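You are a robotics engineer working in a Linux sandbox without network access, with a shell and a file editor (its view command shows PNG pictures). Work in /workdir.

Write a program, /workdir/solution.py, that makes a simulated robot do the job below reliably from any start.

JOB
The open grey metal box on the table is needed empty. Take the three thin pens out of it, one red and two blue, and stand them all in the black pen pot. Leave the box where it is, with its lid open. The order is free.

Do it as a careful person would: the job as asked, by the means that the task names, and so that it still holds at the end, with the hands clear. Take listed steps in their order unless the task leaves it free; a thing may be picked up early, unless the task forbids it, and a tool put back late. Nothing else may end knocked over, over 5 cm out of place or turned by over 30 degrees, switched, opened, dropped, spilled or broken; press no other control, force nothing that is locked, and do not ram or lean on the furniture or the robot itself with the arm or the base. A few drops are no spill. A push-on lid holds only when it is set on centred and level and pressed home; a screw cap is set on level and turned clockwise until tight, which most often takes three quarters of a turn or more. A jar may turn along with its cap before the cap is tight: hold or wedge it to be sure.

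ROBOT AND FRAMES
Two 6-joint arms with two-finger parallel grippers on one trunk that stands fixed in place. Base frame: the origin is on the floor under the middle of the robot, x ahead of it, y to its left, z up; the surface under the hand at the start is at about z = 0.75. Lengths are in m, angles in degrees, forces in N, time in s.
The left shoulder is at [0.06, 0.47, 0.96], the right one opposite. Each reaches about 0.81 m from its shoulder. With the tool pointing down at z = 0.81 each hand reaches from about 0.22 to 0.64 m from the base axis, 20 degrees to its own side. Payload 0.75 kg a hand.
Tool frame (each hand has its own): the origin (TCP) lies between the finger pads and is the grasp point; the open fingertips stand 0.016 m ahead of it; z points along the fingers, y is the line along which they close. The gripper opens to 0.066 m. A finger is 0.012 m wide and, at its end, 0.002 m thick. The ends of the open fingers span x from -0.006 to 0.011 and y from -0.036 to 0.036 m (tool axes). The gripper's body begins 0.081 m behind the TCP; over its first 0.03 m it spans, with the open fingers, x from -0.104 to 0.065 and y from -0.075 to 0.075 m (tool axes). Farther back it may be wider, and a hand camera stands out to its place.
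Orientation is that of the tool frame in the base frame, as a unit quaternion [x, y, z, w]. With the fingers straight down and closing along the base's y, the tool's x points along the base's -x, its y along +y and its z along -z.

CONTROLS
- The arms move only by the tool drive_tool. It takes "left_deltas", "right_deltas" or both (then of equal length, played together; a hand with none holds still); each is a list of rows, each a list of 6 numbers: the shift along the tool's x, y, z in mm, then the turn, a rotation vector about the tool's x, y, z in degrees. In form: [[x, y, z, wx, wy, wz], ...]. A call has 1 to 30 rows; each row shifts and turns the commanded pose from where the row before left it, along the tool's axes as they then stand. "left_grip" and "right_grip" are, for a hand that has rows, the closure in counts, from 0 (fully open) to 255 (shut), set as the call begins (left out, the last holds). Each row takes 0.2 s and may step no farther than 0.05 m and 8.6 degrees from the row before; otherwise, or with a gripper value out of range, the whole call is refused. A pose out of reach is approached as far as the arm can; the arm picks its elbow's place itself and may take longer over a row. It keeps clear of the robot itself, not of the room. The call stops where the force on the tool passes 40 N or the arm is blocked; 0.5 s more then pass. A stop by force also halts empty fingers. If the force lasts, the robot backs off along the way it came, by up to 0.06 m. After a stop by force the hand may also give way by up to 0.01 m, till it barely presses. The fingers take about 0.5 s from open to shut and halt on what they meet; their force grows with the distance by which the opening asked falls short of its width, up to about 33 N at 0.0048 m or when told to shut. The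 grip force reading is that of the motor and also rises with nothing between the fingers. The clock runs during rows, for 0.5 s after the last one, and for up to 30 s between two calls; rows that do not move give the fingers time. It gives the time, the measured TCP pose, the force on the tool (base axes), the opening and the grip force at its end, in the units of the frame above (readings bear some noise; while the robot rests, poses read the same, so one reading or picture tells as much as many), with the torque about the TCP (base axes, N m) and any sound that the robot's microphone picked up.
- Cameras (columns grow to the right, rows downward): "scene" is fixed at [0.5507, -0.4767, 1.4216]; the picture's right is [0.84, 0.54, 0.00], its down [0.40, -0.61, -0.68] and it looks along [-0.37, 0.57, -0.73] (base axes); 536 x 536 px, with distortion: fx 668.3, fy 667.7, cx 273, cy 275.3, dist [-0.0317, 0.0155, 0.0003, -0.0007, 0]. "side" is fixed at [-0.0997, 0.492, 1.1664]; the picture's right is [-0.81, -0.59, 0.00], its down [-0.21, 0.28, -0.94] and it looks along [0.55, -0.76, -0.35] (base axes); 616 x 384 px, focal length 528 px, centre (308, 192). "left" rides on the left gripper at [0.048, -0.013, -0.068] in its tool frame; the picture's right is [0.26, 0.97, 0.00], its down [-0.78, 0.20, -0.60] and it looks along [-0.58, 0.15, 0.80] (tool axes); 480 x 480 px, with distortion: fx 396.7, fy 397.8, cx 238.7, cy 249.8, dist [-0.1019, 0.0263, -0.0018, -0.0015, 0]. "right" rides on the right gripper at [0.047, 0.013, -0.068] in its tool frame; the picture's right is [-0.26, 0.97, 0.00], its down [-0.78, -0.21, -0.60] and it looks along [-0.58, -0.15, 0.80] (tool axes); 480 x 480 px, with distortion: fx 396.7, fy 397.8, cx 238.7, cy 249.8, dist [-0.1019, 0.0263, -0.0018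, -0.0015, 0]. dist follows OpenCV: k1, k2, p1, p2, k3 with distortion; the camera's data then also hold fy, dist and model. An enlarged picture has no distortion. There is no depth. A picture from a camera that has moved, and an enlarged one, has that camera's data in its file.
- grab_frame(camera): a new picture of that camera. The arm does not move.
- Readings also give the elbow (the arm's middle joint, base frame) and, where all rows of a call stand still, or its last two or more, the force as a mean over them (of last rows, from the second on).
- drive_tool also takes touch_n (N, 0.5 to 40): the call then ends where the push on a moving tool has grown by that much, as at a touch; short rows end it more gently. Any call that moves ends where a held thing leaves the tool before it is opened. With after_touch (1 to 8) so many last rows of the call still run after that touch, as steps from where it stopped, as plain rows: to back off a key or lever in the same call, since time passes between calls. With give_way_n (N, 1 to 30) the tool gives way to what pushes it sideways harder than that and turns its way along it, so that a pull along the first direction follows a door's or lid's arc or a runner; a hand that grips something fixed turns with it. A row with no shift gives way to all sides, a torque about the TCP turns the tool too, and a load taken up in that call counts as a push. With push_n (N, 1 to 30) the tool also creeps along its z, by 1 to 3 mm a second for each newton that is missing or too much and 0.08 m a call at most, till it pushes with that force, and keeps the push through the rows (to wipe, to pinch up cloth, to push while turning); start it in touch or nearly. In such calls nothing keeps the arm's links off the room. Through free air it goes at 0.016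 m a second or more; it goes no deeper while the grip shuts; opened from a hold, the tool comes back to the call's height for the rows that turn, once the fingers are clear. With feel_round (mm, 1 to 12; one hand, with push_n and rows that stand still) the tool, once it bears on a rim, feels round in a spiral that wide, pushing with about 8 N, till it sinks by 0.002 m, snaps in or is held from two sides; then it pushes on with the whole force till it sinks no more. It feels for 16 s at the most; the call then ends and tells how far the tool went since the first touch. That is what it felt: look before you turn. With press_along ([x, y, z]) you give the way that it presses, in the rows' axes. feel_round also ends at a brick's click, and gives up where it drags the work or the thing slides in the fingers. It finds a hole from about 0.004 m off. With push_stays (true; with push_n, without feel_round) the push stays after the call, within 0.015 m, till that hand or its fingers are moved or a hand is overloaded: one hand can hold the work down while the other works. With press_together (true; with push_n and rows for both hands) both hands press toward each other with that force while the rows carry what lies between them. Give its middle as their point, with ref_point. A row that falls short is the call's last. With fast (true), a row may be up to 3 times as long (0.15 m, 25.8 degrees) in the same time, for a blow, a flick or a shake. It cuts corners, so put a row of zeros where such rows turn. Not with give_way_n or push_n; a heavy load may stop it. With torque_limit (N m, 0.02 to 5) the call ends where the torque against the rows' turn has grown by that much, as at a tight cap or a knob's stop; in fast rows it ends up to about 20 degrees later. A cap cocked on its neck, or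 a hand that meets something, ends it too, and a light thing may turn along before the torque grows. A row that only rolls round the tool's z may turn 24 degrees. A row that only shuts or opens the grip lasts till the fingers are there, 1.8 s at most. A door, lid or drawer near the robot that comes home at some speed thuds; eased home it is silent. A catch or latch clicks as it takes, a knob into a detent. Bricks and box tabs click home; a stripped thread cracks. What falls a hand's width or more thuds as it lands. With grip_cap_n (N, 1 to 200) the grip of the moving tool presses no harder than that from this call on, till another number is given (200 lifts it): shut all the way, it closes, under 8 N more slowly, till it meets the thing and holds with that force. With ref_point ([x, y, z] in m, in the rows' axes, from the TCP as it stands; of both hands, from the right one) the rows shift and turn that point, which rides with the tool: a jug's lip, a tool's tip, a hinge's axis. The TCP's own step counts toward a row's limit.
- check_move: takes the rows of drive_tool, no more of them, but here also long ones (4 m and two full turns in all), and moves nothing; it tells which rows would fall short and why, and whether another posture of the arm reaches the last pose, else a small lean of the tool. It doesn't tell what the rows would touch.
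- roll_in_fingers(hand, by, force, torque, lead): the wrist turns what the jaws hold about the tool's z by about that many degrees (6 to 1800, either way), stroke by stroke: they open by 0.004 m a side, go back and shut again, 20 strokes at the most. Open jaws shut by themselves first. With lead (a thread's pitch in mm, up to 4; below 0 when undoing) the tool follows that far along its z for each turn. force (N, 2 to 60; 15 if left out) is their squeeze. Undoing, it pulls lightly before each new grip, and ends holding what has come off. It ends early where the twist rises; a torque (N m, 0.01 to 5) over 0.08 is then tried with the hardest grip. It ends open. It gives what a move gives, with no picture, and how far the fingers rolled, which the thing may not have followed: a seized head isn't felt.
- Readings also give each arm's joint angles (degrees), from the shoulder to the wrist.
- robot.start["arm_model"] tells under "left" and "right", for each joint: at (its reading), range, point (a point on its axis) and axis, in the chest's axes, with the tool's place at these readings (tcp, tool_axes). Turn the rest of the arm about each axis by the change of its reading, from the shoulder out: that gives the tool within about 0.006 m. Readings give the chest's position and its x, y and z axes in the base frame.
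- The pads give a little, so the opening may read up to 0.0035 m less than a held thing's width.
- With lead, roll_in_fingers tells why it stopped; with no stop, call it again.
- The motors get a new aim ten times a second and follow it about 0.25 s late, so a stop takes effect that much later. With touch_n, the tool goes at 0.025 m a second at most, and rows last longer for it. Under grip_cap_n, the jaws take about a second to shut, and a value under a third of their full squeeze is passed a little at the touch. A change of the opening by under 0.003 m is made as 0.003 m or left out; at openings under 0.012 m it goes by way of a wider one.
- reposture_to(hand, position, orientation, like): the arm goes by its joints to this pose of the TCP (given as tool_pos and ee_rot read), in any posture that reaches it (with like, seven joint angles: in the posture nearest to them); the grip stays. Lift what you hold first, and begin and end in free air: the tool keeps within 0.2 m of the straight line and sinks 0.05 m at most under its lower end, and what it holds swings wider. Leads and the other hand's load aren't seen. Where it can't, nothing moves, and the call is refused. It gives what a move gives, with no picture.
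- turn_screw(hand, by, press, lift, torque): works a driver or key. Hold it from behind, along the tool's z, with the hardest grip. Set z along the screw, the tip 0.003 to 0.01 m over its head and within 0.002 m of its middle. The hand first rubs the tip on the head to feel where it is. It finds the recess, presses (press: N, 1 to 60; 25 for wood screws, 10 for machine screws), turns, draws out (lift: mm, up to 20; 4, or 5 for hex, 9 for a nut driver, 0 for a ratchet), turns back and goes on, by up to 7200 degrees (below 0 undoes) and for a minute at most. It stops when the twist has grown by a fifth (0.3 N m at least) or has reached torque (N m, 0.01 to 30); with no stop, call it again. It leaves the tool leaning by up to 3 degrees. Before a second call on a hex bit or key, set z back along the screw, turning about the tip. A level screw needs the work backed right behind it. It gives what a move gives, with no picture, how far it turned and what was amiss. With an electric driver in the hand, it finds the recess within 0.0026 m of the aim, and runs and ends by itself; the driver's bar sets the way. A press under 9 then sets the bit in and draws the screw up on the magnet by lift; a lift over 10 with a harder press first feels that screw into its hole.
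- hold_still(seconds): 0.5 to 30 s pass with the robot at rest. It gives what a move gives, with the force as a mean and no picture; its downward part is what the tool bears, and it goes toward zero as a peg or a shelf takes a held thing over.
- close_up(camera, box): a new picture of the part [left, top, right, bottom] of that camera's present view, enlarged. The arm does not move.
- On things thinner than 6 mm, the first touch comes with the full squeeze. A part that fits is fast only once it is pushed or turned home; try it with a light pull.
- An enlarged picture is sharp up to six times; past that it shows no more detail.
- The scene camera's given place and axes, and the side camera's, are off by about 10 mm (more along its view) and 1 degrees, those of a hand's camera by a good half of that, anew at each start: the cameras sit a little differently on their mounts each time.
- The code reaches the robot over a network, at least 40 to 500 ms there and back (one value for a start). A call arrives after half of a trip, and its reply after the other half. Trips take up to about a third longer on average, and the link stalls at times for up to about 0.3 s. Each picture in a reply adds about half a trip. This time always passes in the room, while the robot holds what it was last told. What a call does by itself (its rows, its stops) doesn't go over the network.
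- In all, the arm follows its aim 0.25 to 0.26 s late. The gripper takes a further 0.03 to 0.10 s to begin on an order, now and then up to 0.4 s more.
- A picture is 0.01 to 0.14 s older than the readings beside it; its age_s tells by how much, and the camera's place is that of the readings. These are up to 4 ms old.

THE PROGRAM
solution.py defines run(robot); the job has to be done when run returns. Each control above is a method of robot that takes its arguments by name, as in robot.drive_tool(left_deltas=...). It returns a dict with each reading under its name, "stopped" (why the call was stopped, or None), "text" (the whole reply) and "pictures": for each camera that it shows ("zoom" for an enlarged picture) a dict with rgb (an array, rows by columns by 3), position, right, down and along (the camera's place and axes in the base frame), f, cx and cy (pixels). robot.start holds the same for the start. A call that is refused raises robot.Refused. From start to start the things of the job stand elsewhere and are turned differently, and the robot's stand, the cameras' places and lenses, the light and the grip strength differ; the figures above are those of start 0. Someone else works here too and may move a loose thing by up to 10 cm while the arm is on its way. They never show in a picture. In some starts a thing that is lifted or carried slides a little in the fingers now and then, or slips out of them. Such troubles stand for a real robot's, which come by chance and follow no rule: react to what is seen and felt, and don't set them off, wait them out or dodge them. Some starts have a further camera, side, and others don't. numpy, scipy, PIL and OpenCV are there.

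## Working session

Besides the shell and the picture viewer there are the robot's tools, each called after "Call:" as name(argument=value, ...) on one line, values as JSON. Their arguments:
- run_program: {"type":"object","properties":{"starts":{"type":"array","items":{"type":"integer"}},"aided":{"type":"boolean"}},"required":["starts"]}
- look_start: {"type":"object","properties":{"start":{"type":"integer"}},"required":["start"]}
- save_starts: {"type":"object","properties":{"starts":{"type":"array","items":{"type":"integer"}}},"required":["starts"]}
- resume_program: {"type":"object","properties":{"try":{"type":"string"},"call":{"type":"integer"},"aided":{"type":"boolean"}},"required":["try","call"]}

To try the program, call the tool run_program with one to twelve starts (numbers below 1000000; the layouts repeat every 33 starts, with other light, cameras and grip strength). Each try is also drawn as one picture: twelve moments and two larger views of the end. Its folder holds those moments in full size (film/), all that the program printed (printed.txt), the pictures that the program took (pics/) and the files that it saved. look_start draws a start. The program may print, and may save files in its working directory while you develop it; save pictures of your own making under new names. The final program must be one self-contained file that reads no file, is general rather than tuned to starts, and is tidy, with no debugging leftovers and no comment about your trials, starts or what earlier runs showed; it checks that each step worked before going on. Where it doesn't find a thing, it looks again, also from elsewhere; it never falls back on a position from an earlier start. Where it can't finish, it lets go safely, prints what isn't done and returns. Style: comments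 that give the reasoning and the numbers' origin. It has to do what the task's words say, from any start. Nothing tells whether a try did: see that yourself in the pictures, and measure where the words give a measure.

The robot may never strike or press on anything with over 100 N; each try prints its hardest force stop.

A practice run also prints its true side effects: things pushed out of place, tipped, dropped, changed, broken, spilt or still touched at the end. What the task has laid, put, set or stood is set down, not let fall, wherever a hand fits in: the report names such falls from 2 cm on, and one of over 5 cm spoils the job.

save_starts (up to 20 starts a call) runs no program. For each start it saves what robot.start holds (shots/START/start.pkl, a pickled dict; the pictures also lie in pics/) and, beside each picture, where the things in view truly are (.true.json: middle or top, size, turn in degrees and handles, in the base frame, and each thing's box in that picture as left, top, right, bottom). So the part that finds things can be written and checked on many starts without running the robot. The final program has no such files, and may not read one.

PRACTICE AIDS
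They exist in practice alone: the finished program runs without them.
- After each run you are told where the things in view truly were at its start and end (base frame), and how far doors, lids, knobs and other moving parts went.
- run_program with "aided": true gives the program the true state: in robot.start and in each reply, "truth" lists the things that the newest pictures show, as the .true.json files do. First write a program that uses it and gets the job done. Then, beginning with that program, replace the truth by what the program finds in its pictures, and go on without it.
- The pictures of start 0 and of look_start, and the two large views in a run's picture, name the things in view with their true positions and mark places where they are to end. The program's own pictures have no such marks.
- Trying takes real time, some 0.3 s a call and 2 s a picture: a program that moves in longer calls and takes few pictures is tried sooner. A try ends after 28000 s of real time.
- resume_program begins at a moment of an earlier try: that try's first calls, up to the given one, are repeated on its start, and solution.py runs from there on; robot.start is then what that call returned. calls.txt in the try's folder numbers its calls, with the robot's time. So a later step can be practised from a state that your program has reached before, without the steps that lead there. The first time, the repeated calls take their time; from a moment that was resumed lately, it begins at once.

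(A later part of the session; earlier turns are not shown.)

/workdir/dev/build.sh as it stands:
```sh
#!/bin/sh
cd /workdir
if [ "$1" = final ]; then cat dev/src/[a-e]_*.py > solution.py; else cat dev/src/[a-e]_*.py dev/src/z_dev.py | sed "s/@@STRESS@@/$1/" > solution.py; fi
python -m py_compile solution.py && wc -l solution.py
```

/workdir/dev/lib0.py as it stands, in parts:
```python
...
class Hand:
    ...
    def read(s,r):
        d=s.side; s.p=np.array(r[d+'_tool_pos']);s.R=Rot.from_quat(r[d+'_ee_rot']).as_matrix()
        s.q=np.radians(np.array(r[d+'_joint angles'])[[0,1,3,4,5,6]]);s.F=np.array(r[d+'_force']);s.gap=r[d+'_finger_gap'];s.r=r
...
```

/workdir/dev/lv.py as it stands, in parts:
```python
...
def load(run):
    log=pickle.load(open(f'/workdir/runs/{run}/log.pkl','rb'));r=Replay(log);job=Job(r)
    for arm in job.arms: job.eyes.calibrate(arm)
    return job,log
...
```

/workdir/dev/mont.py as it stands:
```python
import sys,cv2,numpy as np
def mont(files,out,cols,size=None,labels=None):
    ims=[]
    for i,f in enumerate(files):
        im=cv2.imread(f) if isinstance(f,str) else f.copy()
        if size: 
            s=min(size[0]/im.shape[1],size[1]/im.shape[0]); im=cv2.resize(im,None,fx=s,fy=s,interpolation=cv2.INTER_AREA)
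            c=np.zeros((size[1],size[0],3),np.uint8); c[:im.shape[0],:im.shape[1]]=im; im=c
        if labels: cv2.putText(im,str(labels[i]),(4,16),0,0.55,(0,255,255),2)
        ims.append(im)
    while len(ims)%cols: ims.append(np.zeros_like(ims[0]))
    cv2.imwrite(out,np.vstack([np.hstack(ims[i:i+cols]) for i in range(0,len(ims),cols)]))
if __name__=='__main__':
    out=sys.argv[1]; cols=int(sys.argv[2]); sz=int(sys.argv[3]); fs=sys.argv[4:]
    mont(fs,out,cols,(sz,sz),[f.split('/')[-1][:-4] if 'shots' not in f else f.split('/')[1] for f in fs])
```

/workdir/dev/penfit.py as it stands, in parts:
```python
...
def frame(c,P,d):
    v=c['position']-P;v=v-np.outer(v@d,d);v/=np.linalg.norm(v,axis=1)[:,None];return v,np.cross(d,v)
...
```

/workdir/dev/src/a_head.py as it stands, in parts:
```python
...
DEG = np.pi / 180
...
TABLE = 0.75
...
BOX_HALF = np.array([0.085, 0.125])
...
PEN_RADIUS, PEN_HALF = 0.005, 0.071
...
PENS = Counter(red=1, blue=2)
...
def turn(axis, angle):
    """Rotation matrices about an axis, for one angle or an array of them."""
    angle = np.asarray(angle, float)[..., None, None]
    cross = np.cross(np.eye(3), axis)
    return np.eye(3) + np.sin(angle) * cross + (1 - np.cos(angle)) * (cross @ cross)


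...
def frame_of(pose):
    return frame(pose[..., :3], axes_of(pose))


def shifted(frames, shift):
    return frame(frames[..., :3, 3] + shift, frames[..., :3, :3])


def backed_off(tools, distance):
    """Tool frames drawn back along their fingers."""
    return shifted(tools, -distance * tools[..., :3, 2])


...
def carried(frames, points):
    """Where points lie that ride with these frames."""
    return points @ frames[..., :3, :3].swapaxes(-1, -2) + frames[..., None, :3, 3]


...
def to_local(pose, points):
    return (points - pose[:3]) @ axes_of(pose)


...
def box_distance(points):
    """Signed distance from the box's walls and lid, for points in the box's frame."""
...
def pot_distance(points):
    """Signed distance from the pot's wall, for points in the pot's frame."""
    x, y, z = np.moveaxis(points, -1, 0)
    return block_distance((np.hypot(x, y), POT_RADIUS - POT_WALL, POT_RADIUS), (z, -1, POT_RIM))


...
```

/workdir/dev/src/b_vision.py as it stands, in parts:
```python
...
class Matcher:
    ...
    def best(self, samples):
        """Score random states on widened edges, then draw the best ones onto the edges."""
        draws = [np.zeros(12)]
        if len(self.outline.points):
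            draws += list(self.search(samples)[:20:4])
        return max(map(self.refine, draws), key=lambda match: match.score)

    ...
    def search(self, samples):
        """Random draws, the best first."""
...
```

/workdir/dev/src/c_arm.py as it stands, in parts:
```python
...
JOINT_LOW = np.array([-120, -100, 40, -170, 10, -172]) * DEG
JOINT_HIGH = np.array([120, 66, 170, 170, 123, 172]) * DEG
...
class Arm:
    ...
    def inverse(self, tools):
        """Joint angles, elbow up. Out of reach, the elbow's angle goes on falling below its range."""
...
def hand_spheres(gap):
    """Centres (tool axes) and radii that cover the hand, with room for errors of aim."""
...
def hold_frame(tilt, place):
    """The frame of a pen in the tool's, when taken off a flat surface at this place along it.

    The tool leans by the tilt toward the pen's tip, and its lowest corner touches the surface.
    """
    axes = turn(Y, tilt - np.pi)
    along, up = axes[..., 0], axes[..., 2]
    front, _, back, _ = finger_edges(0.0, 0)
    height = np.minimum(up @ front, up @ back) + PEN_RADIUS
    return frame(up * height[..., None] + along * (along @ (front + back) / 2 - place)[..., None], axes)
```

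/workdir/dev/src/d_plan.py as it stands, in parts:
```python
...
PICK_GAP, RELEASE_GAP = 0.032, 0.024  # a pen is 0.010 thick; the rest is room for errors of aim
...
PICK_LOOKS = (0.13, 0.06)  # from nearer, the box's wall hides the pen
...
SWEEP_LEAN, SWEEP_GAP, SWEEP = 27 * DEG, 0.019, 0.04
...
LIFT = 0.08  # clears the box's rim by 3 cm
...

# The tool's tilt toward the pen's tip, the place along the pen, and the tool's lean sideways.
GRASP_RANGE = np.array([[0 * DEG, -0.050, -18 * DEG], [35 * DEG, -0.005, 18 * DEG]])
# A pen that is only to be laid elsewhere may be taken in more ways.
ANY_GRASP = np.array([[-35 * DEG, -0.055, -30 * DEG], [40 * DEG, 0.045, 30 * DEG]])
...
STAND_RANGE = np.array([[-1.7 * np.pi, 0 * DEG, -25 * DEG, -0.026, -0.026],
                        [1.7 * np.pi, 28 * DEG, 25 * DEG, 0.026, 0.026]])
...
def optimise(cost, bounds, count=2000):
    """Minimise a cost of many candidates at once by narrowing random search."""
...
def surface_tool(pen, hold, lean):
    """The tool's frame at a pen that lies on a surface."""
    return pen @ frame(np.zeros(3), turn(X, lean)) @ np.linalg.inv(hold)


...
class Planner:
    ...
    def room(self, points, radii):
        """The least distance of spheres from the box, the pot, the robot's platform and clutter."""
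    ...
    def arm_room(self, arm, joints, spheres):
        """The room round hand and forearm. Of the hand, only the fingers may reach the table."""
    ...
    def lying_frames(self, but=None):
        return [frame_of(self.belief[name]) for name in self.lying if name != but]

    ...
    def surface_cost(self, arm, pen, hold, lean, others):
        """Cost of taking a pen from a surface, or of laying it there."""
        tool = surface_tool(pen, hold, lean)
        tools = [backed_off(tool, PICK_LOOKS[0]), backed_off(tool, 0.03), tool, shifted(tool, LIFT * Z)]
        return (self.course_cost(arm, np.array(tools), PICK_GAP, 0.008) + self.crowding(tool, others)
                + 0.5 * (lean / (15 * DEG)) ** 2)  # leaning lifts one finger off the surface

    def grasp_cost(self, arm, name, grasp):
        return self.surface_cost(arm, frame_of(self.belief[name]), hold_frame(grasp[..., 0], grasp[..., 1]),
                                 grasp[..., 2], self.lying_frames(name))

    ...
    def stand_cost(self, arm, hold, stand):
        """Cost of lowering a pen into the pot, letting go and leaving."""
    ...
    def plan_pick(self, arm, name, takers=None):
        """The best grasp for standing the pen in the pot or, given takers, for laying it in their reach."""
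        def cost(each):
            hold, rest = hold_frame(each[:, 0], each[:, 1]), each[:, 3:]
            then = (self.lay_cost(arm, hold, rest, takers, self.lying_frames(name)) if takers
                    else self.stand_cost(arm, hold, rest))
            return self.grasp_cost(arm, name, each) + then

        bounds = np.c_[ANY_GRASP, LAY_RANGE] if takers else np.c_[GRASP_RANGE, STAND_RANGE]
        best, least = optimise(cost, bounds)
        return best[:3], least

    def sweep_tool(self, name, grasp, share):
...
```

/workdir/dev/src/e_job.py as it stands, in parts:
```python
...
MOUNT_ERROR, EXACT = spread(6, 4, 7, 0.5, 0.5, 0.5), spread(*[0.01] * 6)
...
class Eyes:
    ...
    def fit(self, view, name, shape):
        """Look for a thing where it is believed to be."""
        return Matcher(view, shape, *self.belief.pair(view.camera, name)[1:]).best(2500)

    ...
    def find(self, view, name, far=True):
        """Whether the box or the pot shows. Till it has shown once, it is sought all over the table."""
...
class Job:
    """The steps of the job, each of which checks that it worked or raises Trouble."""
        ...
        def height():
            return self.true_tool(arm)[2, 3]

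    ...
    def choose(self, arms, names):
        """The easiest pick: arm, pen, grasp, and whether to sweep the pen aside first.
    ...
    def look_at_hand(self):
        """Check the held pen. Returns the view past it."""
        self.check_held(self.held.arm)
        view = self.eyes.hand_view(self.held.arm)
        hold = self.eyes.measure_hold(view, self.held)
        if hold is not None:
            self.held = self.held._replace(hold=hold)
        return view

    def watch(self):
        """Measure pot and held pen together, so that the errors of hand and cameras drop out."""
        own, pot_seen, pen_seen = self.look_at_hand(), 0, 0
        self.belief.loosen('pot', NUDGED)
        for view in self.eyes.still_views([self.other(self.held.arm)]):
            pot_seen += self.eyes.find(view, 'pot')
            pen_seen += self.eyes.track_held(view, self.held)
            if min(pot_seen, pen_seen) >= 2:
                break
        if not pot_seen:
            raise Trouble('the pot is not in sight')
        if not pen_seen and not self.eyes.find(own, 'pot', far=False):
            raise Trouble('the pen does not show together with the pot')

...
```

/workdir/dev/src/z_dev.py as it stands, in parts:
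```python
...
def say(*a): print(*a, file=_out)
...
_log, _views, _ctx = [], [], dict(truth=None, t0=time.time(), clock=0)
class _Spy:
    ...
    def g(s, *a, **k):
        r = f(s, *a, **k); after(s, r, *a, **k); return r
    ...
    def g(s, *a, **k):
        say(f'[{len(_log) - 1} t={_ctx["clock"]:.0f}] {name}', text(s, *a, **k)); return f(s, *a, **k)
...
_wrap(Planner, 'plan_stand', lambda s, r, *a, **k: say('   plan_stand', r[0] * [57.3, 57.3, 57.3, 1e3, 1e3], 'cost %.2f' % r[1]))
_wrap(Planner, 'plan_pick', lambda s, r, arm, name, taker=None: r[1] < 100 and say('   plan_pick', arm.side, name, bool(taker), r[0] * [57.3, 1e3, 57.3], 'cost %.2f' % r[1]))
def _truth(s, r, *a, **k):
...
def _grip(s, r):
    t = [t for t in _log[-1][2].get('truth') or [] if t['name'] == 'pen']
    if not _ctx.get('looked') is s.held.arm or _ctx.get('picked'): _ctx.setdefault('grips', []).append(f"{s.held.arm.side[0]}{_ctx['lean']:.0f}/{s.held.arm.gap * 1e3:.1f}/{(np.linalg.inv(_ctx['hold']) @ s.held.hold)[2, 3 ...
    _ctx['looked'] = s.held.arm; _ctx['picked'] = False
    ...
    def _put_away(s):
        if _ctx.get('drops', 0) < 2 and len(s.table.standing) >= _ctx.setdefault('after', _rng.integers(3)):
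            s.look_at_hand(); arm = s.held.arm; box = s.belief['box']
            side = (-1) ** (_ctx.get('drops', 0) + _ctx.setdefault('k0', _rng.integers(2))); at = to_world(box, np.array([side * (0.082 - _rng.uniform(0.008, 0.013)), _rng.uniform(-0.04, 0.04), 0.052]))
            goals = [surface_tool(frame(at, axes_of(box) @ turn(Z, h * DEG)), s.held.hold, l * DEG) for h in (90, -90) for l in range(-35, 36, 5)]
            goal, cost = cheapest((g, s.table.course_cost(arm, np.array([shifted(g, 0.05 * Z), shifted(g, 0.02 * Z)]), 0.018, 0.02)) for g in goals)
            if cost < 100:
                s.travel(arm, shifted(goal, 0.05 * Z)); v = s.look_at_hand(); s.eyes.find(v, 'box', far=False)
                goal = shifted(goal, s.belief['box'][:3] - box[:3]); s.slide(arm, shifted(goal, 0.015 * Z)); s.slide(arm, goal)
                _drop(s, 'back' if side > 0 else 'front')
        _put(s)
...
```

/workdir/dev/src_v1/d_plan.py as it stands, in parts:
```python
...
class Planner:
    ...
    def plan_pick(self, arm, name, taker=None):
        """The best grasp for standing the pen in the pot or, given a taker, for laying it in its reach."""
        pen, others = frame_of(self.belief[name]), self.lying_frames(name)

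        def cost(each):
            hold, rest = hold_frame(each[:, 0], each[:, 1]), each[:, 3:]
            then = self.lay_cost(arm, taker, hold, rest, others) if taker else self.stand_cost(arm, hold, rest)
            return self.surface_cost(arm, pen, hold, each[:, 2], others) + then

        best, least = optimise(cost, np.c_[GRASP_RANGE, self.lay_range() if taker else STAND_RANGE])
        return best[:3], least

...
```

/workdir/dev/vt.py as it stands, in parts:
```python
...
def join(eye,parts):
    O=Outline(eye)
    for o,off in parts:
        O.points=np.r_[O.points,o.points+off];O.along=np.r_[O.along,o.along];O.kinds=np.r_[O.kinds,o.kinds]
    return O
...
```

```bash
cd /workdir && cat > dev/tablemap.py <<'EOF'
"""tablemap.py SRC N: share of random fallen-pen poses for which a pick can be planned"""
import sys,glob,pickle,os
os.environ['OMP_NUM_THREADS']=os.environ['OPENBLAS_NUM_THREADS']='1'
import numpy as np,multiprocessing as mp
src=''.join(open(f).read() for f in sorted(glob.glob(f'/workdir/dev/{sys.argv[1]}/[a-e]*.py')))
exec(compile(src,'x','exec'))
class R:
    start=pickle.load(open('/workdir/shots/3402/start.pkl','rb')); Refused=Exception
LAY=[(.402,.05,.377,-.154),(.452,.07,.475,-.155),(.502,.228,.414,-.094),(.577,.15,.475,-.045),(.452,.007,.35,-.262),(.36,.05,.418,-.224),(.387,.15,.265,-.068),(.452,-.072,.436,-.344),(.452,.231,.38,-.128),(.407,.1,.319,-.183),(.521,.05,.516,-.194),(.455,.15,.504,-.142),(.452,.007,.397,-.35),(.504,.05,.429,-.192),(.533,.1,.615,-.123),(.498,.1,.564,-.097)]
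CASES=[(.519,.05,.516,-.195,.615,-.142,-158),(.453,.148,.504,-.144,.581,-.171,130),(.502,.05,.429,-.192,.545,-.091,-165)]
rng=np.random.default_rng(1)
while len(CASES)<int(sys.argv[2]):
    bx,by,px,py=l=LAY[len(CASES)%len(LAY)]; t=rng.uniform(.3,1); p=np.array([bx,by])*(1-t)+t*np.array([px,py])+rng.normal(size=2)*.07; yaw=rng.uniform(-180,180)
    pts=p+np.linspace(-.071,.071,15)[:,None]*[np.cos(yaw*DEG),np.sin(yaw*DEG)]
    if (abs(pts-[bx,by])<BOX_HALF+.006).all(1).any() or np.hypot(*(pts-[px,py]).T).min()<.046 or p[0]<.26: continue
    CASES.append((*l,*np.round(p,3),round(yaw)))
def job(c):
    bx,by,px,py,x,y,yaw=c; j=Job(R()); B=j.belief
    B.start('box',np.array([bx,by,TABLE,0,0,0]),EXACT); B.start('pot',np.array([px,py,TABLE,0,0,0]),EXACT)
    B.start('p',np.array([x,y,TABLE+.005,0,0,yaw*DEG]),EXACT); j.table.lying={'p':'blue'}; return j
def one(c):
    j=job(c)
    try: arm,_,g,sw=j.choose(j.arms,['p'])
    except Trouble: return '-'
    return 'S' if sw else 'T' if len(g)>3 and g[2]>.5 else 'p'
if __name__=='__main__':
    with mp.Pool(2) as P: r=P.map(one,CASES,1)
    print(sys.argv[1],''.join(r),'untakeable',r.count('-'),'of',len(r))
    if len(sys.argv)>3:
        for c,k in zip(CASES,r):
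            if k=='-': print('  box %.2f %.2f pot %.2f %.2f pen %.3f %.3f %4d'%c,' from pot %.3f %.3f'%(c[4]-c[2],c[5]-c[3]),' from box side %.3f'%(c[1]-.125-c[5]))
EOF
grep -n "hold_frame\|grasp\[\|GRASP\|each\[:, [0-9]" dev/src/*.py | cut -c1-170; time python dev/tablemap.py src_v9 67
```

```text
dev/src/c_arm.py:135:def hold_frame(tilt, place):
dev/src/d_plan.py:25:GRASP_RANGE = np.array([[0 * DEG, -0.050, -18 * DEG], [35 * DEG, -0.005, 18 * DEG]])
dev/src/d_plan.py:27:ANY_GRASP = np.array([[-35 * DEG, -0.055, -30 * DEG], [40 * DEG, 0.045, 30 * DEG]])
dev/src/d_plan.py:163:        return self.surface_cost(arm, frame_of(self.belief[name]), hold_frame(grasp[..., 0], grasp[..., 1]),
dev/src/d_plan.py:164:                                 grasp[..., 2], self.lying_frames(name))
dev/src/d_plan.py:203:        plans = [optimise(lambda each: self.stand_cost(arm, hold_frame(each[:, 0], each[:, 1]), each[:, 2:]),
dev/src/d_plan.py:204:                          np.c_[GRASP_RANGE[:, :2], STAND_RANGE]) for arm in arms]
dev/src/d_plan.py:205:        return [(arm, hold_frame(*best[:2]), cost) for arm, (best, cost) in zip(arms, plans)]
dev/src/d_plan.py:219:            hold, rest = hold_frame(each[:, 0], each[:, 1]), each[:, 3:]
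dev/src/d_plan.py:224:        bounds = np.c_[ANY_GRASP, LAY_RANGE] if takers else np.c_[GRASP_RANGE, STAND_RANGE]
dev/src/d_plan.py:230:        pen, lean = frame_of(self.belief[name]), grasp[..., 2]
dev/src/d_plan.py:231:        pen = shifted(pen, -np.sign(grasp[..., 2:]) * share * SWEEP * pen[:3, 1])
dev/src/d_plan.py:232:        return surface_tool(pen, hold_frame(grasp[..., 0], grasp[..., 1]), lean * (1 - share / 2))
dev/src/d_plan.py:243:                    + (grasp[:, 1] / PEN_HALF) ** 2)  # pushed near its middle, the pen turns least
dev/src/d_plan.py:245:        return cheapest(optimise(cost, np.c_[ANY_GRASP[:, :2], [lean, lean]], 300)
dev/src/e_job.py:558:            return surface_tool(frame_of(self.belief[name]), hold_frame(*grasp[:2]), grasp[2])
dev/src/e_job.py:584:        self.held = Held(arm, self.table.lying.pop(name), hold_frame(*grasp[:2]), 0)
dev/src/z_dev.py:76:def _picked(s, r, arm, name, grasp, sweeps): _ctx.update(picked=True, hold=s.held.hold, lean=grasp[2] / DEG)
dev/src/z_dev.py:111:            at = lambda y: shifted(surface_tool(pen, hold_frame(grasp[0], 0.0), grasp[2] * 0.5), sg * y * pen[:3, 1])
src_v9 ---ppppppp-pp-ppppppp-pppppSpp----ppp-ppppppp-S-ppppppS-ppppp-p-S-p untakeable 17 of 67
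real	1m31.268s
user	2m47.553s
sys	0m12.152s
```

```bash
cd /workdir && python - <<'EOF'
def sub(p,*pairs):
    s=open(p).read()
    for old,new in pairs:
        assert s.count(old)==1,(p,old,s.count(old)); s=s.replace(old,new)
    open(p,'w').write(s)
sub('dev/src/c_arm.py',
('''def hold_frame(tilt, place):
    """The frame of a pen in the tool's, when taken off a flat surface at this place along it.

    The tool leans by the tilt toward the pen's tip, and its lowest corner touches the surface.
    """
''','''def hold_frame(grasp):
    """The frame of a pen in the tool's, when the tool's lowest corner touches what the pen lies on.

    Tilt and place count along the pen, away from the hand's camera. That is toward the pen's tip,
    unless the hand is turned round.
    """
    tilt, place, turned_round = np.moveaxis(grasp[..., :3], -1, 0)
'''),
('''    return frame(up * height[..., None] + along * (along @ (front + back) / 2 - place)[..., None], axes)
''','''    return frame(up * height[..., None] + along * (along @ (front + back) / 2 - place)[..., None],
                 axes @ turn(Z, np.pi * np.round(turned_round)))
'''))
sub('dev/src/d_plan.py',
('''# The tool's tilt toward the pen's tip, the place along the pen, and the tool's lean sideways.
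GRASP_RANGE = np.array([[0 * DEG, -0.050, -18 * DEG], [35 * DEG, -0.005, 18 * DEG]])
''','''# A grasp: the tool's tilt and place along the pen, whether it is turned round, and its lean sideways.
GRASP_RANGE = np.array([[0 * DEG, -0.050, 0, -18 * DEG], [35 * DEG, -0.005, 0, 18 * DEG]])
'''),
('''[[-35 * DEG, -0.055, -30 * DEG], [40 * DEG, 0.045, 30 * DEG]]''','''[[-35 * DEG, -0.045, 0, -30 * DEG], [40 * DEG, 0.045, 1, 30 * DEG]]'''),
('''        return self.surface_cost(arm, frame_of(self.belief[name]), hold_frame(grasp[..., 0], grasp[..., 1]),
                                 grasp[..., 2], self.lying_frames(name))
''','''        pen, others = frame_of(self.belief[name]), self.lying_frames(name)
        return (self.surface_cost(arm, pen, hold_frame(grasp), grasp[..., 3], others)
                + np.maximum(grasp[..., 1], 0) / PEN_HALF)  # the camera sees only what lies past the fingers
'''),
('''        plans = [optimise(lambda each: self.stand_cost(arm, hold_frame(each[:, 0], each[:, 1]), each[:, 2:]),
                          np.c_[GRASP_RANGE[:, :2], STAND_RANGE]) for arm in arms]
        return [(arm, hold_frame(*best[:2]), cost) for arm, (best, cost) in zip(arms, plans)]
''','''        plans = [optimise(lambda each: self.stand_cost(arm, hold_frame(each), each[:, 3:]),
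                          np.c_[GRASP_RANGE[:, :3], STAND_RANGE]) for arm in arms]
        return [(arm, hold_frame(best), cost) for arm, (best, cost) in zip(arms, plans)]
'''),
('''hold_frame(each[:, 0], each[:, 1]), each[:, 3:]
''','''hold_frame(each), each[:, 4:]
'''),
('''        return best[:3], least
''','''        return best[:4], least
'''),
('''        pen, lean = frame_of(self.belief[name]), grasp[..., 2]
        pen = shifted(pen, -np.sign(grasp[..., 2:]) * share * SWEEP * pen[:3, 1])
        return surface_tool(pen, hold_frame(grasp[..., 0], grasp[..., 1]), lean * (1 - share / 2))
''','''        pen, lean = frame_of(self.belief[name]), grasp[..., 3]
        pen = shifted(pen, -np.sign(grasp[..., 3:]) * share * SWEEP * pen[:3, 1])
        return surface_tool(pen, hold_frame(grasp), lean * (1 - share / 2))
'''),
('''np.c_[ANY_GRASP[:, :2], [lean, lean]], 300)''','''np.c_[ANY_GRASP[:, :3], [lean, lean]], 500)'''))
sub('dev/src/e_job.py',
('hold_frame(*grasp[:2]), grasp[2])','hold_frame(grasp), grasp[3])'),
('hold_frame(*grasp[:2]), 0)','hold_frame(grasp), 0)'))
s=open('dev/src/z_dev.py').read()
s=s.replace('[57.3, 1e3, 57.3]','[57.3, 1e3, 1, 57.3]').replace('lean=grasp[2] / DEG','lean=grasp[3] / DEG, turned=round(grasp[2])').replace('hold_frame(grasp[0], 0.0), grasp[2] * 0.5','hold_frame(grasp * [1, 0, 1, 1]), grasp[3] * 0.5')
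s=s.replace('''{s.held.arm.side[0]}{_ctx['lean']:.0f}''','''{s.held.arm.side[0]}{'T' * _ctx['turned']}{_ctx['lean']:.0f}''')
open('dev/src/z_dev.py','w').write(s)
EOF
python dev/tablemap.py src 67 v
```

```text
src ---pTpppTp-pp-SppTTTp-TppppSpT----ppT-TpppTpp-S-Tpppp-S-pTppS-p-S-p untakeable 18 of 67
  box 0.52 0.05 pot 0.52 -0.20 pen 0.615 -0.142 -158  from pot 0.099 0.053  from box side 0.067
  box 0.45 0.15 pot 0.50 -0.14 pen 0.581 -0.171  130  from pot 0.077 -0.027  from box side 0.194
  box 0.50 0.05 pot 0.43 -0.19 pen 0.545 -0.091 -165  from pot 0.116 0.101  from box side 0.016
  box 0.52 0.05 pot 0.52 -0.19 pen 0.576 -0.151  -45  from pot 0.060 0.043  from box side 0.076
  box 0.50 0.05 pot 0.43 -0.19 pen 0.558 -0.109    2  from pot 0.129 0.083  from box side 0.034
  box 0.36 0.05 pot 0.42 -0.22 pen 0.508 -0.093   38  from pot 0.090 0.131  from box side 0.018
  box 0.53 0.10 pot 0.61 -0.12 pen 0.643 -0.043  177  from pot 0.028 0.080  from box side 0.018
  box 0.50 0.10 pot 0.56 -0.10 pen 0.649 0.026 -131  from pot 0.085 0.123  from box side -0.051
  box 0.40 0.05 pot 0.38 -0.15 pen 0.506 -0.108   75  from pot 0.129 0.046  from box side 0.033
  box 0.45 0.07 pot 0.47 -0.15 pen 0.646 -0.088 -105  from pot 0.171 0.067  from box side 0.033
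  box 0.36 0.05 pot 0.42 -0.22 pen 0.468 -0.107   67  from pot 0.050 0.117  from box side 0.032
  box 0.50 0.05 pot 0.43 -0.19 pen 0.567 -0.149  157  from pot 0.138 0.043  from box side 0.074
  box 0.50 0.10 pot 0.56 -0.10 pen 0.695 -0.131 -179  from pot 0.131 -0.034  from box side 0.106
  box 0.36 0.05 pot 0.42 -0.22 pen 0.385 -0.131 -164  from pot -0.033 0.093  from box side 0.056
  box 0.45 -0.07 pot 0.44 -0.34 pen 0.521 -0.307  170  from pot 0.085 0.037  from box side 0.110
  box 0.50 0.05 pot 0.43 -0.19 pen 0.533 -0.158  -23  from pot 0.104 0.034  from box side 0.083
  box 0.50 0.10 pot 0.56 -0.10 pen 0.595 -0.190 -126  from pot 0.031 -0.093  from box side 0.165
  box 0.45 0.07 pot 0.47 -0.15 pen 0.572 -0.063  180  from pot 0.097 0.092  from box side 0.008
```

```bash
cd /workdir && cat > dev/why.py <<'EOF'
import sys; sys.argv=['x','src','67']
exec(open('/workdir/dev/tablemap.py').read().split("if __name__")[0])
np.set_printoptions(precision=0,suppress=True,linewidth=200)
def parts(j,arm,g):
    tool=surface_tool(frame_of(j.belief['p']),hold_frame(g),g[3]); tools=np.array([backed_off(tool,PICK_LOOKS[0]),backed_off(tool,.03),tool,shifted(tool,LIFT*Z)])
    q=arm.inverse(tools); m=np.minimum(q-JOINT_LOW,JOINT_HIGH-q); sp=hand_spheres(PICK_GAP); pts=carried(tools,sp[:,:3])
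    d={'box':box_distance(to_local(j.belief['box'],pts))-sp[:,3],'pot':pot_distance(pts-j.belief['pot'][:3])-sp[:,3],'any':j.table.room(pts[...,None,:],sp[:,3,None])}
    s=f'joint {m.min()/DEG-4:.0f} pose/j {np.unravel_index(m.argmin(),m.shape)[0]}/{np.unravel_index(m.argmin(),m.shape)[1]} room {j.table.arm_room(arm,q,sp).min()*1e3:.0f}'
    for k,v in d.items():
        a,b=np.unravel_index(v.argmin(),v.shape)
        if v.min()<.004: s+=f' {k} {v.min()*1e3:.0f}@{a}{sp[b,:3]*1e3}'
    return s
for i in (0,1,2,10,13,21,30,31,32,33,37,45,47,54,56,62,64,66):
    j=job(CASES[i]); (g,c),arm=min(((optimise(lambda e:j.table.grasp_cost(a,'p',e),ANY_GRASP,1000),a) for a in j.arms),key=lambda r:r[0][1])
    print(i,arm.side[0],g*[57.3,1e3,1,57.3],'%.1f'%c,parts(j,arm,g))
EOF
python dev/why.py
```

```text
0 r [ 13. -45.   1.   9.] 111.9 joint 5 pose/j 2/1 room -19 box 2@2[ -82.    0. -105.] pot -19@2[   0.    0. -100.] any -19@2[   0.    0. -100.]
1 r [  7.  20.   0. -12.] 107.9 joint 6 pose/j 2/1 room -13 pot -13@2[   0.   45. -100.] any -13@2[   0.   45. -100.]
2 r [38. 25.  1.  8.] 102.2 joint 8 pose/j 2/1 room -2 box -2@2[ 4.  8. 11.] any -2@2[ 4.  8. 11.]
10 r [-18.  45.   1.   5.] 103.4 joint 1 pose/j 2/1 room -3 box -3@2[ -82.    0. -105.] pot -3@2[   0.   45. -100.] any -3@2[   0.   45. -100.]
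13 r [ 15. -31.   0.   8.] 101.3 joint 12 pose/j 2/1 room -0 box -0@2[ 19.  37. -33.] pot -0@2[   0.  -45. -100.] any -0@2[ 19.  37. -33.]
21 r [ 13. -29.   0.  10.] 104.1 joint 15 pose/j 2/1 room -8 box -8@2[   0.   45. -100.] pot -8@2[ 52.   0. -85.] any -8@2[   0.   45. -100.]
30 r [ 40. -45.   1. -21.] 109.9 joint 2 pose/j 2/1 room -15 box -6@2[-14.  32. -20.] pot 0@2[-19. -37. -34.] any -15@2[   0.    0. -100.]
31 l [ 26. -45.   1.  20.] 130.9 joint -62 pose/j 3/2 room 0 box -35@2[ -82.    0. -105.] pot -27@2[ 52.   0. -85.] any -35@2[ -82.    0. -105.]
32 r [ 40. -45.   0.  -3.] 102.8 joint 15 pose/j 2/4 room -5 pot -5@2[   0.   45. -100.] any -5@2[   0.   45. -100.]
33 l [ -9. -45.   1.  25.] 155.5 joint -88 pose/j 3/2 room 0 box -34@0[ -82.    0. -105.] any -53@2[ -82.    0. -125.]
37 r [ 1. 45.  1.  1.] 101.8 joint 16 pose/j 3/5 room -1 box -1@1[ 52.   0. -85.] pot -1@2[ -82.    0. -105.] any -1@2[ -82.    0. -105.]
45 r [ 25. -28.   1.   9.] 102.1 joint 2 pose/j 2/1 room -1 box -1@2[ 52.   0. -85.] pot -1@2[   0.  -45. -100.] any -1@2[ 52.   0. -85.]
47 r [ 40. -45.   1.   0.] 140.4 joint 0 pose/j 2/1 room -42 pot -41@2[   0.    0. -100.] any -42@2[   0.  -45. -100.]
54 l [ -6. -22.   0. -26.] 2.6 joint 10 pose/j 2/4 room 0 box 0@2[-24.  37. -49.] pot 0@2[ 16. -32. -19.] any 0@2[ 16. -32. -19.]
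56 l [ 13. -45.   0.   0.] 0.0 joint 14 pose/j 2/4 room 8
62 r [ 28. -14.   0.  -0.] 0.0 joint 15 pose/j 2/1 room 37
64 r [-13.   0.   0. -22.] 1.9 joint 18 pose/j 3/5 room 1 pot 1@2[   0.  -45. -100.] any 1@2[   0.  -45. -100.]
66 r [ 40. -15.   0.   0.] 0.0 joint 17 pose/j 2/1 room 15
```

```bash
cd /workdir && cat > /tmp/lost.py <<'EOF'
import re,glob,numpy as np
n=0;tab=[];runs=0;picks=0;phase={}
for f in sorted(glob.glob('runs/0*/say.txt')):
    L=open(f).read().split('\n'); runs+=1; picks+=sum(' put_away' in l for l in L)
    ontable=0
    for i,l in enumerate(L):
        if l.startswith('   PENS') and 'array' in l:
            ps=[np.array([float(x) for x in m.split(',')]) for m in re.findall(r'array\(\[([^\]]*)\]',l)]
            ontable=sum(p[2]<757 for p in ps)
        if 'TROUBLE' in l and 'left the tool' in l:
            n+=1
            step=next((x.split()[2] for x in L[i::-1] if re.match(r'\[\d+ t=',x)),'?'); phase[step]=phase.get(step,0)+1
            nxt=next((x for x in L[i:] if x.startswith('   PENS') and 'array' in x),'')
            ps=[np.array([float(x) for x in m.split(',')]) for m in re.findall(r'array\(\[([^\]]*)\]',nxt)]
            go=next(x for x in L[i::-1] if 'go@' in x)
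            if step in('stand','lay_down'): print(f[5:-8],step,re.search(r'p \[[^\]]*\]',go).group(),'table before',ontable,'after',[p[[0,1,5]].round() .tolist() for p in ps if p[2]<757])
print(runs,'runs',picks,'lifted',n,'lost',phase)
EOF
python /tmp/lost.py | tail -42
```

```text
008_start0 stand p [335.9 -54.4 939.1] table before 0 after []
012_start6 stand p [ 450.7 -235.9  923. ] table before 0 after []
017_start24 stand p [311.4  59.  915.4] table before 0 after []
017_start6 stand p [452.8 -91.3 910.9] table before 0 after []
022_start29 stand p [ 390.8 -224.4  919. ] table before 1 after [[442.0, -223.0, 42.0]]
022_start32 lay_down p [410.5  -0.5 884.5] table before 1 after [[416.0, -3.0, 95.0]]
028_start0 stand p [326.3  57.  925. ] table before 0 after []
028_start0 stand p [357.   27.5 853.6] table before 0 after []
029_start37 stand p [ 378.4 -108.1  940.9] table before 0 after []
033_start26 stand p [393.1 -35.2 963.8] table before 1 after []
033_start27 stand p [346.3 141.6 901.7] table before 0 after []
033_start32 stand p [433.8  13.  877.2] table before 1 after [[391.0, 103.0, 67.0]]
112 runs 448 lifted 74 lost {'stand': 11, 'pick': 59, 'lay_down': 1, 'sweep': 2, 'part': 1}
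```

```bash
cd /workdir && cp -r dev/src dev/src_turned && cp dev/src_v9/*.py dev/src/ && cat > /tmp/w.py <<'EOF'
import re,glob,collections
C=collections.Counter()
for f in sorted(glob.glob('runs/0[123]*/say.txt')):
    if int(f[5:8])<15: continue
    L=[l for l in open(f).read().split('\n') if not l.startswith('   truth')]
    for i,l in enumerate(L):
        if 'WATCHED' in l or 'does not show together' in l:
            k=i-1
            while 'fit@' in L[k]: k-=1
            F=L[k+1:i]; by=collections.OrderedDict()
            for x in F:
                m=re.match(r'\s+fit@(\d+) (?:none (\S+) (\S+)|.* sc (\S+) sh (\S+) .*obj \[\s*(\S+))',x); g=m.groups()
                by.setdefault(g[0],[]).append((float(g[1] or g[3]),float(g[2] or g[4]),g[5] and float(g[5])))
            v=list(by.values()); own=v[0][0]; own_ok=own[0]>=2 and own[1]>=.7
            seen=sum(any(s>5 and h>.55 and abs(x)<100 for s,h,x in w) for w in v[1:])
            C[('WATCHED' in l,own_ok,min(seen,2))]+=1
            if not seen: print(f[5:-8],list(by)[0],'WATCHED' in l,'own',own[:2],[[a[:2] for a in w[1:]] for w in v[1:]])
print('(passed, own camera saw pen, other cameras that saw it):',sorted(C.items()))
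EOF
python /tmp/w.py | cut -c1-190 | tail -40
```

```text
029_start49 198 True own (9.8, 0.98) [[(-6.4, 0.11)], [(11.3, 0.52), (-0.0, 0.33)], [(7.3, 0.52), (5.1, 1.0)]]
032_start34 106 False own (-0.4, 0.01) [[(-6.0, 0.15)], [(3.4, 0.5)], [(-5.5, 0.16), (1.7, 0.87)]]
032_start34 113 False own (-0.4, 0.01) [[(-3.8, 0.19)], [(3.0, 0.49)], [(-5.7, 0.16), (1.6, 0.87)]]
032_start34 120 False own (-0.4, 0.0) [[(-3.2, 0.23)], [(2.4, 0.47)], [(-4.7, 0.18), (2.0, 0.88)]]
033_start30 163 False own (3.5, 0.56) [[(-5.2, 0.23)], [(-7.9, 0.06)], [(-7.6, 0.07), (-1.2, 0.2)]]
033_start30 170 False own (3.7, 0.58) [[(-3.2, 0.28)], [(-7.4, 0.09)], [(-8.1, 0.06), (0.2, 0.34)]]
033_start30 177 False own (2.7, 0.5) [[(-2.8, 0.28)], [(-7.1, 0.11)], [(-8.1, 0.06), (0.6, 0.38)]]
(passed, own camera saw pen, other cameras that saw it): [((False, False, 0), 6), ((True, False, 1), 4), ((True, False, 2), 18), ((True, True, 0), 1), ((True, True, 1), 24), ((True, True, 2)
```

```bash
cd /workdir && grep -n -e CHOSE runs/033_start30/say.txt | sed -n '6,8p' | cut -c1-150; awk '/^\[14[0-9] t=.*pick/,/^\[166\]/' runs/033_start30/say.txt | grep -v -e '^   truth' -e plan_pick | sed 's/dq.*F/F/' | cut -c1-150 | sed -n '6,24p'; python dev/mont.py /tmp/m.jpg 3 420 $(ls runs/033_start30/v1{5,6}*.jpg | sed -n '1p;2p;4p'); ls runs/033_start30/v1{5,6}*.jpg | head -5
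```

```text
372:   CHOSE right blue 1 blue [460.5 -30.5 786.6   0.  -19.9   5.7] [22.6  6.8 -6.8] 
394:   CHOSE right blue 1 blue [463.8 -31.8 779.4  -0.   24.1  43.4] [37.6  4.3 -9. ] 
488:   CHOSE right blue 0 blue [ 364.4 -254.6  755.    -0.    -0.   -30.5] [ 16.3 -46.8  -2.2] 
   fit@147 right light line sc 14.8 sh 0.68 chi 2.2 cam [-2.  -5.1 -3.5  3.8  2.5 -5. ] obj [495.5  55.1 750.1  -0.   -0.1   1.4]
   fit@147 right light line sc 14.8 sh 0.63 chi 1.2 cam [-0.3 -0.2 -0.5  3.5  1.  -0.6] obj [509.   66.7 750.1  -0.   -0.1   5.1]
   fit@147 none -1.7 0.26
   fit@147 right dark step sc 5.7 sh 0.50 chi 0.2 cam [-2.  -5.1 -3.6  3.8  2.5 -5. ] obj [488.7 -36.2 759.   -0.    0.   77.8]
   fit@147 none -0.7 0.27
   fit@147 right dark step sc 10.5 sh 0.74 chi 2.4 cam [-1.2 -6.1 -3.9  3.8  2.4 -4.6] obj [475.3 -31.  770.7  -0.   17.1  54.5]
   fit@147 right dark step sc 4.8 sh 0.47 chi 0.1 cam [-2.  -5.1 -3.5  3.8  2.5 -5. ] obj [476.6 -35.5 768.6  -0.   -5.9  85.3]
   fit@147 right dark step sc 22.0 sh 0.98 chi 1.3 cam [-1.9 -5.4 -3.5  3.8  2.5 -4.8] obj [463.8 -31.8 779.4  -0.   24.1  43.4]
   fit@147 right dark step sc 5.8 sh 0.51 chi 0.7 cam [-1.8 -4.8 -3.5  3.8  2.5 -4.9] obj [449.1 -45.4 788.4  -0.  -23.7 104.2]
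   fit@147 right dark step sc 5.4 sh 0.50 chi 1.4 cam [-2.1 -4.4 -3.3  3.7  2.5 -5. ] obj [425.7 -52.5 806.    0.   -3.   77.4]
   fit@147 none 2.8 0.42
   fit@147 none 1.6 0.40
   fit@147 right dark step sc 3.9 sh 0.44 chi 0.6 cam [-2.  -5.7 -3.6  3.8  2.5 -4.9] obj [454.  -65.  780.4  -0.   19.5 -79.7]
   fit@147 right dark step sc 10.0 sh 0.68 chi 2.1 cam [-1.8 -6.3 -3.6  3.8  2.5 -4.7] obj [ 449.8  -46.8  787.9    0.   -28.  -143.7]
   fit@147 right dark step sc 3.9 sh 0.45 chi 1.5 cam [-2.5 -5.3 -3.   3.7  2.6 -5. ] obj [ 435.8  -46.   799.     0.    -0.3 -105.4]
   CHOSE right blue 1 blue [463.8 -31.8 779.4  -0.   24.1  43.4] [37.6  4.3 -9. ] 
   go@148 right n22 p [433.8 -34.  918.5] err [2.2 3.  0.1] F [-13.1, -16.3, -1.2] gap 0.033
   fit@149 right light line sc 22.5 sh 0.82 chi 1.3 cam [-1.6  0.7  1.2  2.7  3.4 -4.1] obj [495.5  54.4 750.1  -0.   -0.1   1.9]
   fit@149 right dark step sc 16.0 sh 0.88 chi 0.7 cam [-1.   0.5  1.1  2.7  3.4 -4. ] obj [460.2 -32.1 781.1   0.   24.5  42.8]
runs/033_start30/v151.jpg
runs/033_start30/v161.jpg
runs/033_start30/v163.jpg
runs/033_start30/v164.jpg
runs/033_start30/v165.jpg
```

View /tmp/m.jpg

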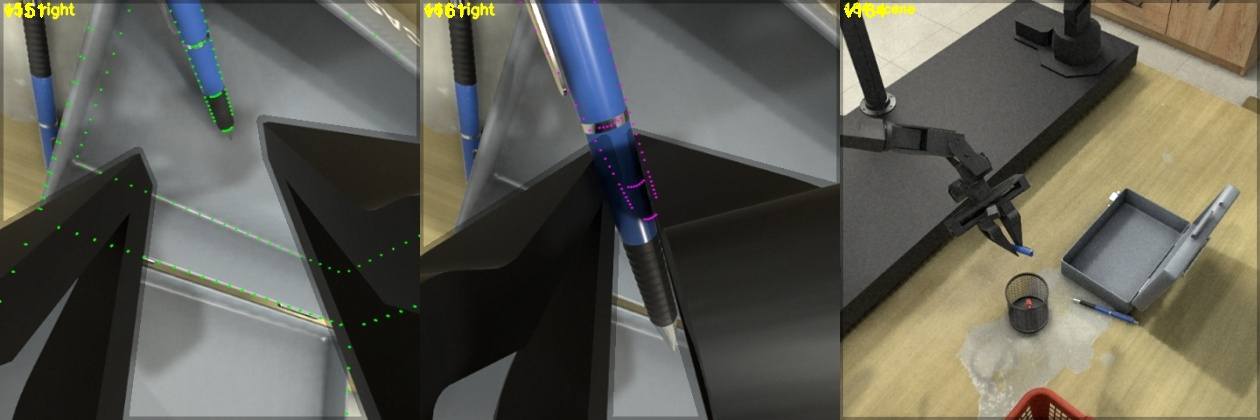

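```bash
cd /workdir && python - <<'EOF'
def sub(p,*pairs):
    s=open(p).read()
    for old,new in pairs:
        assert s.count(old)==1,(p,old,s.count(old)); s=s.replace(old,new)
    open(p,'w').write(s)
sub('dev/src/e_job.py',
('''        """Check the held pen. Returns the view past it."""''','''        """Check the held pen. Returns the view past it, or None if the pen does not show there."""'''),
('''        if hold is not None:
            self.held = self.held._replace(hold=hold)
        return view
''','''        if hold is None:
            return None
        self.held = self.held._replace(hold=hold)
        return view
'''),
('''        if not pen_seen and not self.eyes.find(own, 'pot', far=False):''','''        if not pen_seen and not (own and self.eyes.find(own, 'pot', far=False)):'''))
sub('dev/src/z_dev.py',("v = s.look_at_hand(); s.eyes.find(v, 'box', far=False)","v = s.look_at_hand(); v and s.eyes.find(v, 'box', far=False)"))
EOF
dev/build.sh final && awk 'length>110{print FILENAME": "FNR": "length}' solution.py; python dev/unused.py; grep -n -i -e "open(" -e pickle -e truth -e "say(" -e "start [0-9]" -e "trial" -e "earlier" solution.py; cp solution.py dev/final_v3.py; cp -r dev/src dev/src_v10; timeout 500 python dev/walls.py mid near
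```

```text
1737 solution.py
def __contains__
def __getitem__
885:        """The best way to stand a held pen in the pot; near an earlier one, if that is given."""
1116:        trial = copy.deepcopy(self.belief)
1117:        trial.start('new', guess, sigma)
1118:        return Found(Matcher(view, shape, *trial.pair(view.camera, 'new')[1:]).best(samples), guess, sigma)
 0 mid: r   7|r  -2|r -15|l   0|l  -7|l  -1|l  11 near: r -18|r  18|lS 27|l -18
 1 mid: r   7|r  -9|l  18|l   1|l  -8|l   2|l  18 near: lS-27|lS 27|lS 27|lS-27
 2 mid: l   6|l  -3|l  -3|l   0|l  -5|l   0|l   7 near: l -18|l  20|l  18|l -18
 3 mid: l  -8|l -18|l   6|l   1|l  -3|l   7|l  17 near: lS-27|-----|l  18|l -18
 4 mid: r   6|r  -3|r -17|r -11|rS 27|r   1|lS 27 near: r -18|r  18|lS 27|r -18
11 mid: r   7|r   0|r -13|rS-27|r  16|l  -6|lS 27 near: r -18|r  18|lS 27|r -18
15 mid: l   5|l  -1|l -18|l   1|l  -5|l   0|l  16 near: l -18|l  18|lS 27|l -18
16 mid: r   5|r   0|r -10|r  -7|r   4|r  11|rS-27 near: r -18|r  18|r  18|r -18
18 mid: l   4|l   1|l   3|l   0|l  -7|l   3|l  10 near: l -18|l  18|l  18|l -18
```

```bash
cd /workdir && sed -i 's/\btrial\b/draft/g' dev/src/e_job.py && dev/build.sh final && awk 'length>110{print FNR": "length}' solution.py; cp solution.py dev/final_v3.py; cp dev/src/*.py dev/src_v10/; tail -22 solution.py; md5sum solution.py; python -c "print([(n, n%33) for n in range(3720,3720+34*33,34)])"
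```

```text
1737 solution.py
                trouble = caught
        return trouble

    def do(self):
        """Do the job, and print what is not done or not confirmed."""
        for arm in self.arms:
            self.eyes.calibrate(arm)
        trouble = self.repeat(self.next_pen, ATTEMPTS)
        if trouble:
            self.repeat(self.recover, 1)
        trouble = self.repeat(self.stand_clear, 3) or trouble
        left_out = PENS - Counter(colour for colour, _ in self.table.standing)
        for colour in left_out.elements():
            print(f'Not done: a {colour} pen could not be stood in the pot.')
        for colour in (self.table.missing() - left_out).elements():
            print(f'Not confirmed: a {colour} pen was stood in the pot, but does not show among the others.')
        if trouble:
            print('Last trouble:', trouble)


def run(robot):
    Job(robot).do()
ec767eae5b52588248734e2e649503a0  solution.py
[(3720, 24), (3754, 25), (3788, 26), (3822, 27), (3856, 28), (3890, 29), (3924, 30), (3958, 31), (3992, 32), (4026, 0), (4060, 1), (4094, 2), (4128, 3), (4162, 4), (4196, 5), (4230, 6), (4264, 7), (4298, 8), (4332, 9), (4366, 10), (4400, 11), (4434, 12), (4468, 13), (4502, 14), (4536, 15), (4570, 16), (4604, 17), (4638, 18), (4672, 19), (4706, 20), (4740, 21), (4774, 22), (4808, 23)]
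```

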